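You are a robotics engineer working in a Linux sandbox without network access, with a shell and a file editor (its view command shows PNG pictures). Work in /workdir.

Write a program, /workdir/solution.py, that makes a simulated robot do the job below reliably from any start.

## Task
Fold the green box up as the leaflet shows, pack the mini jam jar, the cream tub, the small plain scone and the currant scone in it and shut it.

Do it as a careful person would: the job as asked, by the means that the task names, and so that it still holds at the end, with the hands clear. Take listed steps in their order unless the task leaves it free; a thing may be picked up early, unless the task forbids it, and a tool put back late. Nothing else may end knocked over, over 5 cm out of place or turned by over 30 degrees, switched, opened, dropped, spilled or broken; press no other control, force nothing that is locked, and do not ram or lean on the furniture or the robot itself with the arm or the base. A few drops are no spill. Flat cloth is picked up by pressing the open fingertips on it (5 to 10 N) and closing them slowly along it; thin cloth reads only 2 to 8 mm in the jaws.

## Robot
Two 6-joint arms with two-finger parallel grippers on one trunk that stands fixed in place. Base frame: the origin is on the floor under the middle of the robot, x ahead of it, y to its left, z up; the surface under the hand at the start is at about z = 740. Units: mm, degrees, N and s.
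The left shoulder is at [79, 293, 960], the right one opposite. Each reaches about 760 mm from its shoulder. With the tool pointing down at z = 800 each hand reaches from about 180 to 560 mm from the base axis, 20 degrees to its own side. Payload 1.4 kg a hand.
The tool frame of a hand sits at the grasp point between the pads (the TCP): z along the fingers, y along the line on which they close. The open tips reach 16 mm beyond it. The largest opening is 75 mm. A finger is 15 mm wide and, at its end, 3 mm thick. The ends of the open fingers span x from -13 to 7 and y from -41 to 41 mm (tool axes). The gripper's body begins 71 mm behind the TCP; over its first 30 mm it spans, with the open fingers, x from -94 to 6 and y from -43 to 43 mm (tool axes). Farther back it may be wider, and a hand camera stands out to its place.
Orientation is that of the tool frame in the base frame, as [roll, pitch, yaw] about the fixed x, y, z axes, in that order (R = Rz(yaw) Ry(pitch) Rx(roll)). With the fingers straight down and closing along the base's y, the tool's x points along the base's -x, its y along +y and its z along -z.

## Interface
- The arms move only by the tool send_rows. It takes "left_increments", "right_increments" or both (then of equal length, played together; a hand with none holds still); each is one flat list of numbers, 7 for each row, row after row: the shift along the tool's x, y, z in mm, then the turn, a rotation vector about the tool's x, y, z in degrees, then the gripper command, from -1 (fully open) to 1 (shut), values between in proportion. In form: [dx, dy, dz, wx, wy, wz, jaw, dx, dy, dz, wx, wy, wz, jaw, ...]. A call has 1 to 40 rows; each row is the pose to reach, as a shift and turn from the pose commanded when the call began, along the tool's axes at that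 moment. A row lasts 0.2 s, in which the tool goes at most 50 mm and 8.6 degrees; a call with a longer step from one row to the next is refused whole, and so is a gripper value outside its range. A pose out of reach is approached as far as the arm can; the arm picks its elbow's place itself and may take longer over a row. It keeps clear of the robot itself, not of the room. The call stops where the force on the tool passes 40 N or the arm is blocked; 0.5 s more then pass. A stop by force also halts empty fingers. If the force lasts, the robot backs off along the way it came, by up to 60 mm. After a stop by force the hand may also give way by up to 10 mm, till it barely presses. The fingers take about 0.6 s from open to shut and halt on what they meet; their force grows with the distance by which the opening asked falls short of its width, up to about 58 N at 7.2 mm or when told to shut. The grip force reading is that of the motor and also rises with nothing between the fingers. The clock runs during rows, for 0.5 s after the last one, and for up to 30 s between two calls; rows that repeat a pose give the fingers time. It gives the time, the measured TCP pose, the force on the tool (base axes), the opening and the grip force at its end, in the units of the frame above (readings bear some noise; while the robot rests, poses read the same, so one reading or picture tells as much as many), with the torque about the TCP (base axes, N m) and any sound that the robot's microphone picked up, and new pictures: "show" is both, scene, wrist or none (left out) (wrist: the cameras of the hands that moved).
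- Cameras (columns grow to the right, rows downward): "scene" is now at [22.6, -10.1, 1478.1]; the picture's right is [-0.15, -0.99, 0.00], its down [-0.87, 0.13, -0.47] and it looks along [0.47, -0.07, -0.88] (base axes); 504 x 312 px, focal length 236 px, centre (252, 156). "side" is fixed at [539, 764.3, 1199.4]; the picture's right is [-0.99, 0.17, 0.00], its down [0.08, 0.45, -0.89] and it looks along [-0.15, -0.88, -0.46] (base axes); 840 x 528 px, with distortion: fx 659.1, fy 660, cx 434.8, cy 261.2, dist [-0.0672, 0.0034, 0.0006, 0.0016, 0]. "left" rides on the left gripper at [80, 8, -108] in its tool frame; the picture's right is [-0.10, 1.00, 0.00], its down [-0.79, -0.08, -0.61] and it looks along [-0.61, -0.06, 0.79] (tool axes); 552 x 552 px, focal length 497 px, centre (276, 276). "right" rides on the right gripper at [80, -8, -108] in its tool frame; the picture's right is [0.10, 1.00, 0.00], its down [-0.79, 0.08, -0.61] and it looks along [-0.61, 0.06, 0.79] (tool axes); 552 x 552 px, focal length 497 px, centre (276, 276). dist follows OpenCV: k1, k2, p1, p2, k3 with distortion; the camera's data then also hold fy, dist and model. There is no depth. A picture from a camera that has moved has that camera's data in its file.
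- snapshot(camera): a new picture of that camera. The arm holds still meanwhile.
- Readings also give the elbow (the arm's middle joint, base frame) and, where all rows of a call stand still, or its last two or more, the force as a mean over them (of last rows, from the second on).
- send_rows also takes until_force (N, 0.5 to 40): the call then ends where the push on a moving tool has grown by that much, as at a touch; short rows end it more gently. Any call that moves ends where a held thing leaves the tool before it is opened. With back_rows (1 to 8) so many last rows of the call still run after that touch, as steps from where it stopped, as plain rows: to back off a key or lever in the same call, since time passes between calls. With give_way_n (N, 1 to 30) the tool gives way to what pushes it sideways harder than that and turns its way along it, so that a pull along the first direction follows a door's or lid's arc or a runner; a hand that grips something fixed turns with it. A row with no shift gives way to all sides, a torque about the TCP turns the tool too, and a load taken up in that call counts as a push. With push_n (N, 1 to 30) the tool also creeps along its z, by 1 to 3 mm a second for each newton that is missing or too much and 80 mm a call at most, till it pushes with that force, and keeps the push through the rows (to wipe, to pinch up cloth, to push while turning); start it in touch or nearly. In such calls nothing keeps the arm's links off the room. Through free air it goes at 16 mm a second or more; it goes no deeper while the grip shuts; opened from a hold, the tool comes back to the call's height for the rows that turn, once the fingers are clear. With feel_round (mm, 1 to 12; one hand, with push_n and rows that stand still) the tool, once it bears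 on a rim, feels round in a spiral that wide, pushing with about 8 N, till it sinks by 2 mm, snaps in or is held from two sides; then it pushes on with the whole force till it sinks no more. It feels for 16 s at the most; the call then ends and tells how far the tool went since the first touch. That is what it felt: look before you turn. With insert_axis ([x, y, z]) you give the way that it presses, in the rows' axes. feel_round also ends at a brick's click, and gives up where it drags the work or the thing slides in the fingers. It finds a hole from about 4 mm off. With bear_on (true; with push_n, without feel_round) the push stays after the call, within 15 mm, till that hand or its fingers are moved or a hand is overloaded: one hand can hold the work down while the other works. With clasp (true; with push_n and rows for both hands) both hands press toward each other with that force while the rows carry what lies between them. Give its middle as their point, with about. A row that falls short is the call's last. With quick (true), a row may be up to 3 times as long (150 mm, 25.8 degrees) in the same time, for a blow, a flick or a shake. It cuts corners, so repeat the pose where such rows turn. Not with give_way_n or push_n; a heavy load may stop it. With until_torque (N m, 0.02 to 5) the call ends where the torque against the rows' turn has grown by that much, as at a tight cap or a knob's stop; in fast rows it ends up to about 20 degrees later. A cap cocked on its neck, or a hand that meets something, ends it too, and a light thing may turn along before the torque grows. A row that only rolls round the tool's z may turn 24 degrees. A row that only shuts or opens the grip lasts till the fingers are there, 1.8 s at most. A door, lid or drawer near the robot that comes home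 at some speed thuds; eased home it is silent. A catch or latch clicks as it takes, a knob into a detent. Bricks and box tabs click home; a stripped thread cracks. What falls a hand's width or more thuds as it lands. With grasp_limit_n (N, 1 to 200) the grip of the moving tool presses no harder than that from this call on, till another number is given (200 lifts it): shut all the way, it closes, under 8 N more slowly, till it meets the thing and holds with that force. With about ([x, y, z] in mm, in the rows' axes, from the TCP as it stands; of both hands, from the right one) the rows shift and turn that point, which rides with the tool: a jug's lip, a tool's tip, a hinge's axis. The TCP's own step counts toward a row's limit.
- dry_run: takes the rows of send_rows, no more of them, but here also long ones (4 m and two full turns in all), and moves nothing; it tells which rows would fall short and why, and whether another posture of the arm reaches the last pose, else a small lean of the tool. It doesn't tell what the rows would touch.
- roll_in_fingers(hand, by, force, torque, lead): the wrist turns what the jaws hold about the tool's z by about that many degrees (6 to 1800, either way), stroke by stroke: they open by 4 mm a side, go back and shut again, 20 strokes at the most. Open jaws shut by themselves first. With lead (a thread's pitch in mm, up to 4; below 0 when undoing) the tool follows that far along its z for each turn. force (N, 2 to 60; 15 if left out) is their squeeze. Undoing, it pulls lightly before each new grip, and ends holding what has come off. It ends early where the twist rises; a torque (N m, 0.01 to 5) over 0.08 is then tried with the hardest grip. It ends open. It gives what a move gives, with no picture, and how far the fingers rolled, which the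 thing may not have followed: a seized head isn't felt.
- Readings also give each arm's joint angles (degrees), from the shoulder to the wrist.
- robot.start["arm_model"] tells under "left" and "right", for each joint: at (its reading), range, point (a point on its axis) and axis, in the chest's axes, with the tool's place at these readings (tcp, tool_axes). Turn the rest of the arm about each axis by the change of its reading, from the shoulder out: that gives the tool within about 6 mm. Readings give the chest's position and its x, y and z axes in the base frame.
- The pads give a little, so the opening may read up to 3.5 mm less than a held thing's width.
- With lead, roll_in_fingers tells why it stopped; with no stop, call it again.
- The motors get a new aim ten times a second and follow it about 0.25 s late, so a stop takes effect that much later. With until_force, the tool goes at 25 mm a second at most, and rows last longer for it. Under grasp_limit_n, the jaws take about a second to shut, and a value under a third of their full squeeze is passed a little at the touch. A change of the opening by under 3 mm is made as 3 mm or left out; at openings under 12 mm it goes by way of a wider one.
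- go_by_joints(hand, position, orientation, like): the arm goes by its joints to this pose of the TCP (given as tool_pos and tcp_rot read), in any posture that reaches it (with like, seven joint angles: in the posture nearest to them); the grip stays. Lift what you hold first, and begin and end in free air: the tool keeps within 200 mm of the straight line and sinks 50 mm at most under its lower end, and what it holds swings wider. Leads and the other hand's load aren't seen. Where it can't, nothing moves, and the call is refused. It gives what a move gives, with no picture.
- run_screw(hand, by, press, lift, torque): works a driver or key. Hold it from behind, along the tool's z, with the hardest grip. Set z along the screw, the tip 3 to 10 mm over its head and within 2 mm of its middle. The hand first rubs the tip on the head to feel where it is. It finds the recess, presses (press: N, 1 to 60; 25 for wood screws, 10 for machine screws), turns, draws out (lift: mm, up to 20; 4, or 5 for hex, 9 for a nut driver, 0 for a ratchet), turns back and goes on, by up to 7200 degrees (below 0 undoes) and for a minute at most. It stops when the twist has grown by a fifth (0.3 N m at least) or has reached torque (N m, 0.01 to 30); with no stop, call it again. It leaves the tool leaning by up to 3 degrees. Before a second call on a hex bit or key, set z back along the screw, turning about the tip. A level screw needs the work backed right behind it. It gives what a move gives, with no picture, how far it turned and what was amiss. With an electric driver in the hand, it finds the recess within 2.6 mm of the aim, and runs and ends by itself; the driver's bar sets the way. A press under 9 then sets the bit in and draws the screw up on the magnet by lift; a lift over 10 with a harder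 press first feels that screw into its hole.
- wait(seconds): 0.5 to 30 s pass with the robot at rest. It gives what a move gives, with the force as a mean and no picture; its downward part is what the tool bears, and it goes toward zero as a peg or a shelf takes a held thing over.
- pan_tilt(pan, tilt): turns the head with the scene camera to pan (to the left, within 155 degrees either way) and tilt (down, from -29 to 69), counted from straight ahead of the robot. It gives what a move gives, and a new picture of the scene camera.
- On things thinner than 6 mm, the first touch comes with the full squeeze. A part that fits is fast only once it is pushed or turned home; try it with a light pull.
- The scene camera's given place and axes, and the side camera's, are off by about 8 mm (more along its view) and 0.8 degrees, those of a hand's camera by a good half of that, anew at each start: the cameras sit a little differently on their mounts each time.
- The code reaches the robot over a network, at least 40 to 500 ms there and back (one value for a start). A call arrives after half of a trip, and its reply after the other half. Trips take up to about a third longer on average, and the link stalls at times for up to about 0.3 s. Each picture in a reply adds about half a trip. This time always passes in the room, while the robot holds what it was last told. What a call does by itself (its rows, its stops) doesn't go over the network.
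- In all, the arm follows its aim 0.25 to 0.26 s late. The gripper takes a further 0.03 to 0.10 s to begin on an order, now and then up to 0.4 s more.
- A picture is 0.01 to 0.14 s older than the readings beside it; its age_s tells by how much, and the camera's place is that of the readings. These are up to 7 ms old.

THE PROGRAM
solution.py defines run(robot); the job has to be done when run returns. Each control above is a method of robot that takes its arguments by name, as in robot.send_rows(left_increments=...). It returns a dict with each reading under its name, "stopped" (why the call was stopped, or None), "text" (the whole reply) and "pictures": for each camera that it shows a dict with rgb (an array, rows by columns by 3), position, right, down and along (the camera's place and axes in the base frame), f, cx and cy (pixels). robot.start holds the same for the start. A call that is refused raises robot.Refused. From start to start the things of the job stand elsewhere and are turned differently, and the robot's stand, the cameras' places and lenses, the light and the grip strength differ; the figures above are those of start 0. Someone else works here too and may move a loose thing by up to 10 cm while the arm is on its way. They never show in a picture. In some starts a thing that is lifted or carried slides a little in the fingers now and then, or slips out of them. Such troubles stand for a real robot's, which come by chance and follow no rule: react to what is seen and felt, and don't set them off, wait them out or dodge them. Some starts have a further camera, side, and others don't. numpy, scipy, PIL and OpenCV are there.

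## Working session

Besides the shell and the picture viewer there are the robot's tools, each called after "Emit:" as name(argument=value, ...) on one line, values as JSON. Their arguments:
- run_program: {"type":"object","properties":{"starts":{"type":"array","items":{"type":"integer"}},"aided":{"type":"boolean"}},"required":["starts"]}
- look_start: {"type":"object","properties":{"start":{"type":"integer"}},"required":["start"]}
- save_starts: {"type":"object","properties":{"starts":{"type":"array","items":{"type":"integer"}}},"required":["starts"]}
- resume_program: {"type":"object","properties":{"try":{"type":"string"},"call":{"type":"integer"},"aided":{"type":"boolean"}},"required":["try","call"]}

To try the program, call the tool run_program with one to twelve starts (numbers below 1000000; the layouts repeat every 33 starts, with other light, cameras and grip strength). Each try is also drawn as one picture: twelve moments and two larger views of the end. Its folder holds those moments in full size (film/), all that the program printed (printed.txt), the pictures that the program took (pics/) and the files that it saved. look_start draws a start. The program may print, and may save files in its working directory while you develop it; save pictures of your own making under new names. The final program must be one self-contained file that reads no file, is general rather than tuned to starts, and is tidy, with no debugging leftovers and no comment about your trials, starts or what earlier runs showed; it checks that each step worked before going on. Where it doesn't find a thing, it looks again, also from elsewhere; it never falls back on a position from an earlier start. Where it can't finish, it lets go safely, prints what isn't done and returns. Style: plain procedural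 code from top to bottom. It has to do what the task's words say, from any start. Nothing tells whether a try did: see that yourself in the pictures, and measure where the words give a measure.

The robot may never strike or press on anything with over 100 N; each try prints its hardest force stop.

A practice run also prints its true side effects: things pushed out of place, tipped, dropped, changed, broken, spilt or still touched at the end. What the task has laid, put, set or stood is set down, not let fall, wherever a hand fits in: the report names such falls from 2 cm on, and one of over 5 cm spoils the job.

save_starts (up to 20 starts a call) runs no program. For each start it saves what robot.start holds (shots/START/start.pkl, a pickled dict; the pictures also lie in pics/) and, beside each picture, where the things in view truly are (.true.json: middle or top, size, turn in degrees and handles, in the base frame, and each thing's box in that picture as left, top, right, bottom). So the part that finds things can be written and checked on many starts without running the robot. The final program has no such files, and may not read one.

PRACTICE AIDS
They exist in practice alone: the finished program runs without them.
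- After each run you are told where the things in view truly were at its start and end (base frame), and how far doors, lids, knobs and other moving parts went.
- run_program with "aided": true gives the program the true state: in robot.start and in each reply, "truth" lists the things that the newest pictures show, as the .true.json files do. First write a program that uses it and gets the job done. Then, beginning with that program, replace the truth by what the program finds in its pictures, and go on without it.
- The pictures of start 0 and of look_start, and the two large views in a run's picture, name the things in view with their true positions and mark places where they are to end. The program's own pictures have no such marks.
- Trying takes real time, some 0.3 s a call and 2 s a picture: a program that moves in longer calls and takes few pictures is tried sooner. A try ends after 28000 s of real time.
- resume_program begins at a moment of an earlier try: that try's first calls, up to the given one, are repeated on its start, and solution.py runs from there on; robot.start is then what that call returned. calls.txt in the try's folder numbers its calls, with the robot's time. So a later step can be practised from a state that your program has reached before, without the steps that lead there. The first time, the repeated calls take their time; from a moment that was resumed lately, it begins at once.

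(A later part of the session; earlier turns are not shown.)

View /workdir/view/a.png

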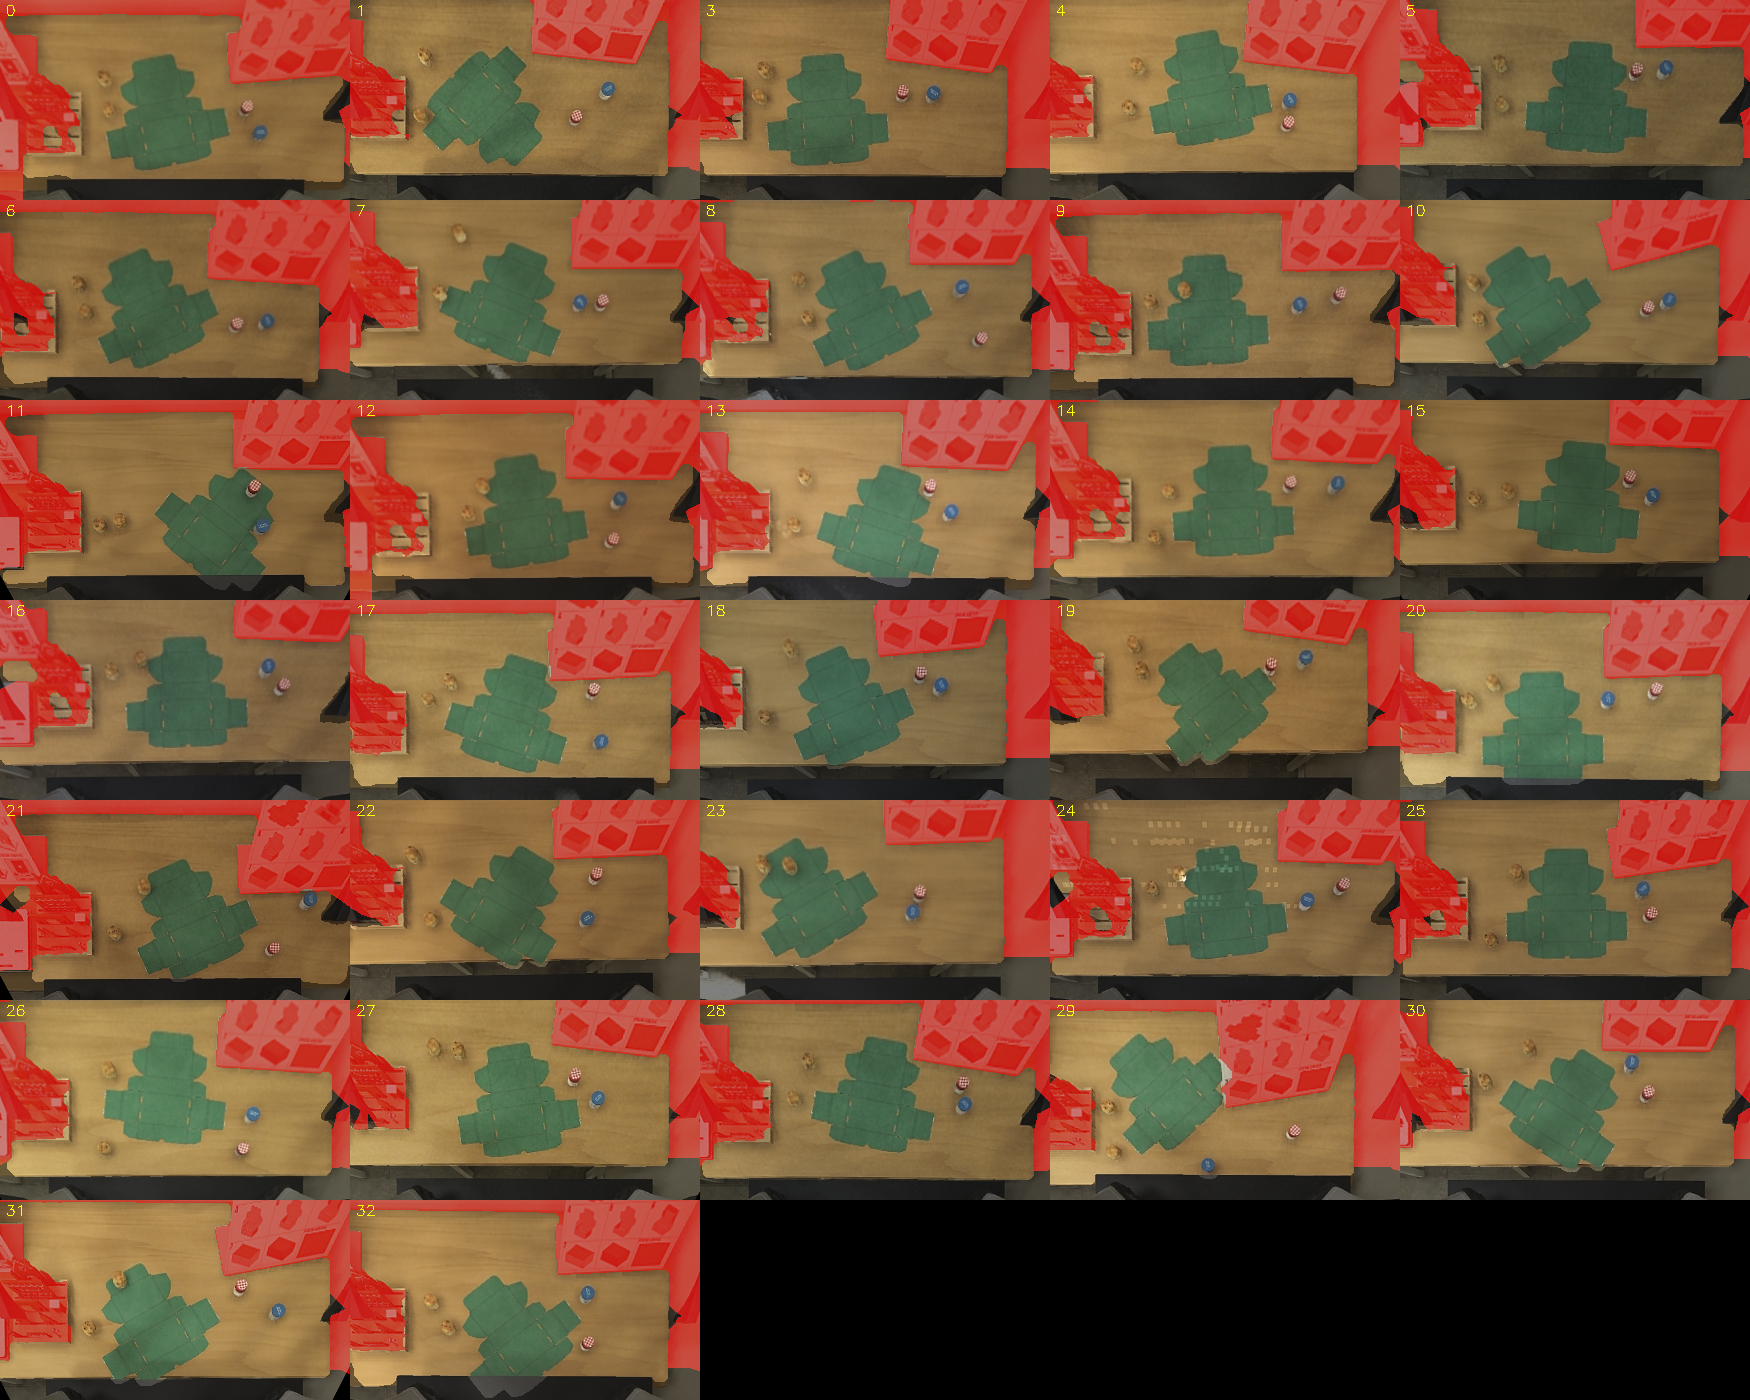

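```bash
cd /workdir && wc -l src/*.py
```

```text
   55 src/a_base.py
  243 src/b_model.py
  267 src/c_move.py
  246 src/d_see.py
  115 src/e_find.py
  442 src/f_carry.py
  492 src/g_fold.py
  290 src/h_shut.py
 2150 total
```

```bash
cd /workdir && cat src/f_carry.py
```

```text
# ---------------------------------------------------------------- going about and looking

HEAD_TILT = 58


def eased(hand, p):
    """The pose, leant toward the hand's shoulder as far as its reach asks."""
    way = S.arm[hand].links[0][:2] - p[:2]
    for extra in range(0, 60, 5):
        leant = p.copy()
        leant[4:6] += extra * way / np.linalg.norm(way)
        if reaches(hand, leant, margin=6):
            return leant
    return p


def route(hand, p, height):
    """Poses that lead up to a height, across, and down to a pose."""
    start, end = (changed(q, z=max(q[2], height)) for q in (here(hand), p))
    count = int(np.linalg.norm(end[:3] - start[:3]) / 80) + 2
    return [eased(hand, q) for q in np.linspace(start, end, count)] + [p]


def travel(hand, p, height=175):
    """Go to a pose by way of a height, and once more, higher up, if something is in the way."""
    for extra in (0, 60):
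        went = move(hand, *route(hand, p, height + extra), step=40, spin=7, again=False)
        if went or np.linalg.norm(tip(hand) - p[:3]) < 20:
            return
    raise Failed(f"the {hand} hand's way is barred")


def rest_pose(hand):
    return pose(SIDE[hand] * 415, 280, 280, 0, (0, -30), 75)


def rest(*hands):
    """Take hands out of the head camera's view of the table."""
    hands = [hand for hand in hands or HANDS if np.linalg.norm((here(hand) - rest_pose(hand))[:3]) > 30]
    if hands:
        move_both({hand: route(hand, rest_pose(hand), 175) for hand in hands}, step=40, spin=7, again=False)
    for hand in hands:
        if S.arm[hand].unsure:
            travel(hand, rest_pose(hand))
            jump(hand, rest_pose(hand))


def viewpoint(hand, target, height, yaw, lean=(0, 0), sight=(-78, 0, 124)):
    """A pose, with the fingertips at a height, from which a hand's camera sees a point."""
    way, best = S.arm[hand].links[0][:2] - target[:2], None
    for extra in range(0, 55, 5):
        p = pose(*target, yaw, lean + extra * way / np.linalg.norm(way), 75)
        axes = tool_pose(p)[1]
        ray = axes @ sight
        eye = target + ray * (height - target[2] + (axes @ (78, 0, -124))[2]) / ray[2]
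        p[:3] = eye + axes @ (-78, 0, 124)
        joints, margin = joints_for(hand, p)
        if ray[2] < -30 and margin > 7:
            best = p
            if joints[2] > 50:
                break
    return best


def look(*cameras):
    """Correct the estimate by new pictures. Returns the last one that fitted, if any."""
    fitted = None
    for camera in cameras:
        shot = take(camera)
        if camera != "scene" and not S.arm[camera].mounted:
            fit_fingertips(shot)
        fitted = shot if fit_box(shot) else fitted
    compare()  #DEV
    return fitted


def look_from(hand, point, height, yaw, lean=(0, 0), over=130):
    """Look at a point of the box with a hand's camera. The yaw is for the right hand."""
    s = SIDE[hand]
    p = viewpoint(hand, on_box(pose(*point))[:3], height, s * yaw, np.multiply(lean, (s, 1)))
    if p is None:
        return None
    travel(hand, p, max(over, height))
    return look(hand)


def locate_blank():
    """Find the flat blank with the head camera."""
    rest()
    for _ in range(3):
        shot = take("scene")
        score, box = find_blank(shot)
        if score > 0.5:
            expect(BOX, box, [8, 8, 2], afresh=True)
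            fit_box(shot)
            S.x[BOX.stop - 1] = wrap(S.x[BOX][2])
            compare()  #DEV
            return shot
    raise Failed("the flat box is not to be seen")


def calibrate():
    """Learn the arms' errors from pictures of the flat blank in several postures."""
    views = ((0, 20, 150, 0, (0, 0)), (60, -25, 110, 70, (0, 0)), (110, 15, 100, 0, (20, -10)),
             (0, -35, 90, 100, (0, -15)), (80, 105, 100, -30, (10, -25)))
    for hand, s in SIDE.items():
        for _ in range(3):
            locate_blank()
            seen = [look_from(hand, (*turned((s * x, y), -S.x[BOX][2]) + (0, 45), 0), height, yaw, lean)
                    for x, y, height, yaw, lean in views]
            if sum(shot is not None for shot in seen) > 1:
                break
        else:
            raise Failed(f"the {hand} hand's camera does not find the box")


# ---------------------------------------------------------------- picking and placing

TIPS_UP = 12


def spot_all(shot, names):
    """Note where the named things stand. Returns the names of those that did not show."""
    missing = []
    for kind in KINDS:
        wanted = [name for name in names if THINGS[name] == kind]
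        known = [S.things[name] for name in S.things if THINGS[name] == kind and name not in wanted]
        found = spot_things(shot, kind, TABLE, len(wanted) + len(known), 0.35) if wanted else []
        found = [p for p in found if all(np.linalg.norm(p - q) > 35 for q in known)][:len(wanted)]
        if len(found) == 2 and wanted[0] in S.things:
            found.sort(key=lambda p: np.linalg.norm(p - S.things[wanted[0]]))
        S.things.update(zip(wanted, found))
        missing += wanted[len(found):]
    log("spotted", {n: S.things[n].round() for n in names if n not in missing}, missing)  #DEV
    return missing


def find_things(names):
    """Find things with the head camera, turning it to either side if need be."""
    rest()
    missing = spot_all(take("scene"), names)
    for pan in (25, -25, 0) if missing else ():
        shot = take("scene", call("pan_tilt", pan=pan, tilt=HEAD_TILT)["pictures"]["scene"])
        missing = spot_all(shot, missing)
    if missing:
        raise Failed(f"the {missing[0]} is not to be seen")


def spot_closely(hand, name, span, least):
    """Where a thing stands by a hand's camera, within a span of where it is thought to be."""
    steps = np.arange(-span - 75, span + 75, 1.5)
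    places = S.things[name] + np.stack(np.meshgrid(steps, steps), -1)
    found = spot_things(take(hand), THINGS[name], places, 2, least)
    others = [S.things[other] for other in S.things if other != name]
    found = [p for p in found if abs(p - S.things[name]).max() < span
             and all(np.linalg.norm(p - q) > 25 for q in others)]
    log("close", name, [p - S.things[name] for p in found], found)  #DEV
    return found[0] if found else None


def grasp_pose(place, yaw, lean, gap=75, z=TIPS_UP):
    """Jaws round an upright thing, the hand leaning toward its camera, which stays off the table."""
    ahead = turned((0, np.interp(lean, (0, 21, 47, 51), (-4.6, 0, 5.8, 1))), yaw)
    return pose(*place + ahead, z + 2.2 * max(lean - 47, 0), yaw, turned((0, -lean), yaw), gap)


def crowding(hand, p, name):
    """By how many mm a hand in a pose comes too near to anything but the named thing."""
    joints, margin = joints_for(hand, p)
    if margin < 5 or not reaches(hand, changed(p, (0, 0, 50))):
        return np.inf
    spheres = body_spheres(hand, joints, p[6])
    centres, radii = spheres[:-7, :3], spheres[:-7, 3]
    if platform_room(spheres) < 12 or (spheres[:, 0] + spheres[:, 3]).max() > S.table_end - 15:
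        return np.inf
    gaps = [np.hypot(np.maximum(room(S.air_room, centres), 0), np.maximum(centres[:, 2] - 145, 0)) - 12]
    gaps += [np.hypot(np.maximum(np.linalg.norm(centres[:, :2] - place, axis=1) - 26, 0),
                      np.maximum(centres[:, 2] - 42, 0)) - 6
             for other, place in S.things.items() if other != name]
    if crease("back") > 45:
        local = np.c_[turned(spheres[:, :2] - S.x[BOX][:2], -S.x[BOX][2]), spheres[:, 2]]
        for middle, half in (((0, 0, 0), (110, 65, 70)), ((0, 65, 0), (150, 8, 250))):
            gaps.append(np.linalg.norm(np.maximum(abs(local - middle) - half, 0), axis=1) - 8)
    return sum(max((spheres[:len(gap), 3] - gap).max(), 0) for gap in gaps)


def best_grasp(name, place, hands, leans):
    """Cost, hand, yaw and lean of the best way to hold a thing at a place."""
    options = []
    for hand in hands:
        out = place - S.arm[hand].links[0][:2]
        heading = np.degrees(np.arctan2(-out[0], out[1]))
        options += [(crowding(hand, grasp_pose(place, heading + twist, lean), name) + abs(twist) / 20
                     + abs(lean - 22) / 15 + 4 * max(lean - 47, 0) + np.linalg.norm(out) / 200, hand, heading + twist, lean)
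                    for twist in (0, 20, -20, 45, -45, 70, -70, 90, -90) for lean in leans]
    return min(options)


def holds(hand):
    return 22 < S.reply[hand + "_finger_gap"] < 66


def set_jaws(hand, gap, **options):
    move(hand, *[changed(here(hand), gap=gap)] * 6, **options)


def pick(name, hands, leans):
    """Take a thing up, looking for it anew if it has gone. Returns the hand and its lean."""
    for attempt in range(6):
        if attempt:
            find_things([name])
        cost, hand, yaw, lean = best_grasp(name, S.things[name], hands, leans)
        log("grasp", name, round(cost, 1), hand, round(yaw), lean)  #DEV
        if np.isinf(cost):
            return None
        rest(OTHER[hand])
        view = viewpoint(hand, np.r_[S.things[name], 30], 150, yaw, sight=(-45, 0, 124))
        travel(hand, grasp_pose(S.things[name], yaw, lean, z=62) if view is None else view)
        place = spot_closely(hand, name, 60, 0.3)
        if place is None:
            continue
        S.things[name], p = place, grasp_pose(place, yaw, lean)
        if np.isinf(crowding(hand, p, name)):
            continue
        travel(hand, changed(p, z=58), 100)
        if spot_closely(hand, name, 14, 0.2) is None:
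            continue
        move(hand, p, step=12)
        if tip(hand)[2] < p[2] + 8:
            set_jaws(hand, 0, grasp_limit_n=KINDS[THINGS[name]][3])
            state(hand, "closed " + name)  #DEV
            move(hand, changed(p, z=58, gap=0), step=12)
            if holds(hand):
                S.held = hand, name, p
                return hand, lean
        set_jaws(hand, 75, grasp_limit_n=200)
    raise Failed(f"the {name} could not be picked up")


def bring(hand, *poses, step=22):
    """Take the held thing through poses. Returns whether it is still in the jaws."""
    if holds(hand):
        move(hand, *[changed(p, gap=0) for p in poses], step=step, spin=5)
    return holds(hand)


def carry(hand, name, p):
    """Carry the held thing to above a pose, no higher than need be."""
    for height in (66, 100, 160):
        poses = route(hand, changed(p, z=height), height)
        if all(crowding(hand, changed(q, gap=50), name) < 8 for q in poses[1:-2]):
            break
    return bring(hand, *poses)


def set_down(hand, name, *poses):
    """Lower the held thing through poses and open the jaws. Returns whether it came along."""
    bring(hand, *poses[:-1], changed(poses[-1], 12 * Z), step=12)
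    arrived = bring(hand, changed(poses[-1], -Z), step=4)
    state(hand, "put " + name)  #DEV
    set_jaws(hand, 2 * KINDS[THINGS[name]][0] + 10, grasp_limit_n=200)
    S.held = None
    move(hand, eased(hand, changed(here(hand), z=max(here(hand)[2], 60))), step=20)
    return arrived


# ---------------------------------------------------------------- making room

OUTLINE = EDGE_POINT[EDGE_CUT][::3, :2]
# Where leaning grippers come low while they fold: half width, and from and to in y.
WORK_ZONES = ((395, -100, 110), (330, -175, 215), (200, -260, 500))
# For each stage of the folding: whether the lid still lies low, the box's least and best distance
# from the robot, and the discs about it (x, y, radius) that have to be free.
STAGES = {"sides": (False, 368, 388, ((-315, 20, 90), (315, 20, 90), (147, 110, 10), (87, 130, 10))),
          "left ears": (True, 388, 388, ((-270, 110, 45),)),
          "first ear": (True, 290, 400, ((200, 145, 10), (250, 155, 10), (320, 135, 8))),
          "front wall": (True, 395, 400, ())}


def blank_crowding(box, margin):
    """How badly the flat blank fits at a place."""
    points = turned(OUTLINE, box[2]) + box[:2]
    return (np.sum(np.maximum(margin - room(S.air_room, points), 0) ** 2)
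            + np.sum(np.maximum(PLATFORM_Y - points[:, 1], 0) ** 2))


def choose_sites():
    """A place for each stage of the folding. They differ only as far as a cramped table asks."""
    S.sites, last = {}, 0
    for stage, (lid_low, nearest, best, discs) in STAGES.items():
        def cost(site):
            lack = [max(radius - room(S.air_room, site[:2] + (x, y)), 0) for x, y, radius in discs]
            return (lid_low * blank_crowding(site, 28) + 8 * np.sum(np.square(lack))
                    + 0.1 * (site[0] - last) ** 2 + 0.5 * (site[1] - best) ** 2)

        S.sites[stage] = min((np.array([x, y, 0.0]) for x in range(-240, 101, 5)
                              for y in range(best, nearest - 1, -5)), key=cost)
        last = S.sites[stage][0]


def next_stage(box, site):
    """Where to drag the blank next on its way to a site."""
    def rubbing(step, margin):
        return sum(blank_crowding(box + step * share, margin) for share in (0.5, 1, (1, 1, 0.5), (0.6, 0.6, 1)))

    way = np.r_[site[:2] - box[:2], wrap(site[2] - box[2])]
    stages = max(np.linalg.norm(way[:2]) / 60, abs(way[2]) / 16)
    if stages < 0.35 or stages < 1 and rubbing(way, 15) < 30:
        return box + way
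    way /= max(np.ceil(stages), 2)
    shifts = [np.array([x, y, 0]) for x in range(-48, 49, 12) for y in range(-48, 49, 12)]
    return box + way + min(shifts, key=lambda shift: shift @ shift + rubbing(way + shift, 32))


def in_the_way(site, margin):
    """The cells of the table's map that the blank crosses on its way to a site or that the folding needs."""
    box, cells = S.x[BOX], on_blank(TABLE, S.x[BOX], margin + 30)
    for _ in range(14):
        box = next_stage(box, site)
        cells |= on_blank(TABLE, box, margin + 35)
    for stage, (lid_low, *_) in STAGES.items():
        x, y = (TABLE - S.sites[stage][:2]).transpose(2, 0, 1)
        for half, near, far in WORK_ZONES[lid_low:]:
            cells |= (abs(x) < half + margin) & (y > near - margin) & (y < far + margin)
    return cells


def parking_place(name, barred, hand, lean):
    """Cost and pose of the nearest free place to which a hand with this lean can bring a thing."""
    places = TABLE[::3, ::3].reshape(-1, 2)
    costs = np.linalg.norm(places - S.things[name], axis=1) / 20 + 1000 * barred[::3, ::3].ravel()
    costs += 5 * np.maximum(50 - room(S.floor_room, places), 0) + np.maximum(100 - room(S.air_room, places), 0)
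    span = np.linalg.norm(places - S.arm[hand].links[0][:2], axis=1)
    costs += np.maximum(span - 455 - 4.5 * lean, 0) + np.maximum(span - 540, 0) / 10 + np.maximum(340 - places[:, 1], 0)
    for other in S.things.keys() - {name}:
        costs += 3 * np.maximum(110 - np.linalg.norm(places - S.things[other], axis=1), 0)
    options = [(best_grasp(name, places[k], [hand], [lean]), k) for k in np.argsort(costs)[:40:8]]
    (cost, _, yaw, _), k = min(options, key=lambda option: option[0][0] + costs[option[1]])
    return cost + costs[k], places[k], grasp_pose(places[k], yaw, lean)


def park(name, barred):
    """Move a thing out of the barred cells of the table's map."""
    for _ in range(5):
        grasps = [best_grasp(name, S.things[name], [hand], [lean])
                  for hand in HANDS for lean in (5, 14, 22, 32, 42, 47, 51)]
        plans = [(cost + parking_place(name, barred, hand, lean)[0], hand, lean)
                 for cost, hand, _, lean in grasps if cost < min(grasps)[0] + 12]
        if not plans:
            raise Failed(f"the {name} is out of reach")
        cost, hand, lean = min(plans)
        if pick(name, [hand], [lean]):
            _, place, p = parking_place(name, barred, hand, lean)
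            log("park", name, place, round(cost), lean)  #DEV
            carry(hand, name, p)
            if set_down(hand, name, p):
                S.things[name] = place
                return
        find_things([name])
    raise Failed(f"the {name} could not be moved")


def clear_site(site):
    """Move the things that are in the way of the folding."""
    for _ in range(8):
        find_things(list(THINGS))
        needed = in_the_way(site, 0)
        names = [name for name in THINGS if room(1.0 * needed, S.things[name]) > 0.5]
        if not names:
            return
        name = min(names, key=lambda n: best_grasp(n, S.things[n], HANDS, (22, 42))[0])
        park(name, in_the_way(site, 18))
    raise Failed("there is no room to fold the box")


def stroke(hand, a, b):
    """Poses at either end of a pressing fingertip's way between two points, or None where it has no room."""
    s = SIDE[hand]
    for yaw, out, ahead in ((0, 25, 0), (0, 20, -25), (90, 0, -25), (90, 0, 15)):
        ends = [eased(hand, pose(*q, 3, s * yaw, (s * out, ahead))) for q in (a, b)]
        if all(q[1] > S.table_front + 25 and crowding(hand, q, None) < 12
               and platform_room(hand_spheres(hand, changed(q, (0, -25, -35)))) > 10 for q in ends):
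            return ends
    return None


def drag(goal):
    """Slide the blank with a pressing fingertip of each hand. It follows them only in part, and turns
    with them only if they are far apart."""
    box = S.x[BOX].copy()
    first, last = box - 0.2 * (goal - box), box + (goal - box) * (1.05, 1.05, 1.4)
    ways = [[turned(spot, q[2]) + q[:2] for q in (first, last)]
            for spot in ((-165, 0), (165, 0), (0, 195), (0, -65), (-60, 70), (60, 70))]
    pairs = [(left, right) for left in ways for right in ways if min(right[k][0] - left[k][0] for k in (0, 1)) > 60]
    for left, right in sorted(pairs, key=lambda pair: -np.linalg.norm(pair[0][0] - pair[1][0])):
        pair = {"left": stroke("left", *left), "right": stroke("right", *right)}
        if all(pair.values()) and all(hands_apart(a, b) > 15 for a, b in zip(*pair.values())):
            break
    else:
        raise Failed("the hands do not reach the flat box")
    log("pair", [q[0][:6].round() for q in pair.values()])  #DEV
    move_both({hand: route(hand, changed(a, z=12), 120) for hand, (a, b) in pair.items()}, step=35, spin=7)
    move_both({hand: [a, changed(a, push=-7 * Z)] for hand, (a, b) in pair.items()}, step=8)
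    pull = {hand: 3.5 * (b - a)[:3] / max(np.linalg.norm((b - a)[:3]), 10) - 7 * Z for hand, (a, b) in pair.items()}
    count = int(max(np.linalg.norm((b - a)[:3]) for a, b in pair.values()) / 9) + 2
    move_both({hand: [changed(q, push=pull[hand]) for q in np.linspace(a, b, count)] + [changed(b, push=-7 * Z)]
               for hand, (a, b) in pair.items()}, step=12)
    move_both({hand: [b, changed(b, z=40)] for hand, (a, b) in pair.items()}, step=15)
    log("dragged", box, "->", goal)  #DEV


def bring_blank(site):
    """Drag the blank to the site, with its lid away from the robot."""
    for attempt in range(22):
        locate_blank()
        slack = 1 + attempt // 8
        if np.linalg.norm(S.x[BOX][:2] - site[:2]) < 9 * slack and abs(S.x[BOX][2]) < 3 * slack:
            return
        clear_site(site)
        drag(next_stage(S.x[BOX], site))
    raise Failed("the flat box could not be slid into place")


def get_ready():
    """Look round, learn the arms' errors, and lay the blank out with room about it."""
    for hand in HANDS:
        jump(hand, rest_pose(hand))
    call("pan_tilt", pan=0, tilt=HEAD_TILT)
    calibrate()
    shot = locate_blank()
    find_things(list(THINGS))
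    map_room(shot)
    choose_sites()
    site = S.sites["first ear"]
    log("site", S.sites)  #DEV
    save("cal")  #DEV
    bring_blank(site)
    calibrate()
    bring_blank(site)
    clear_site(site)
```

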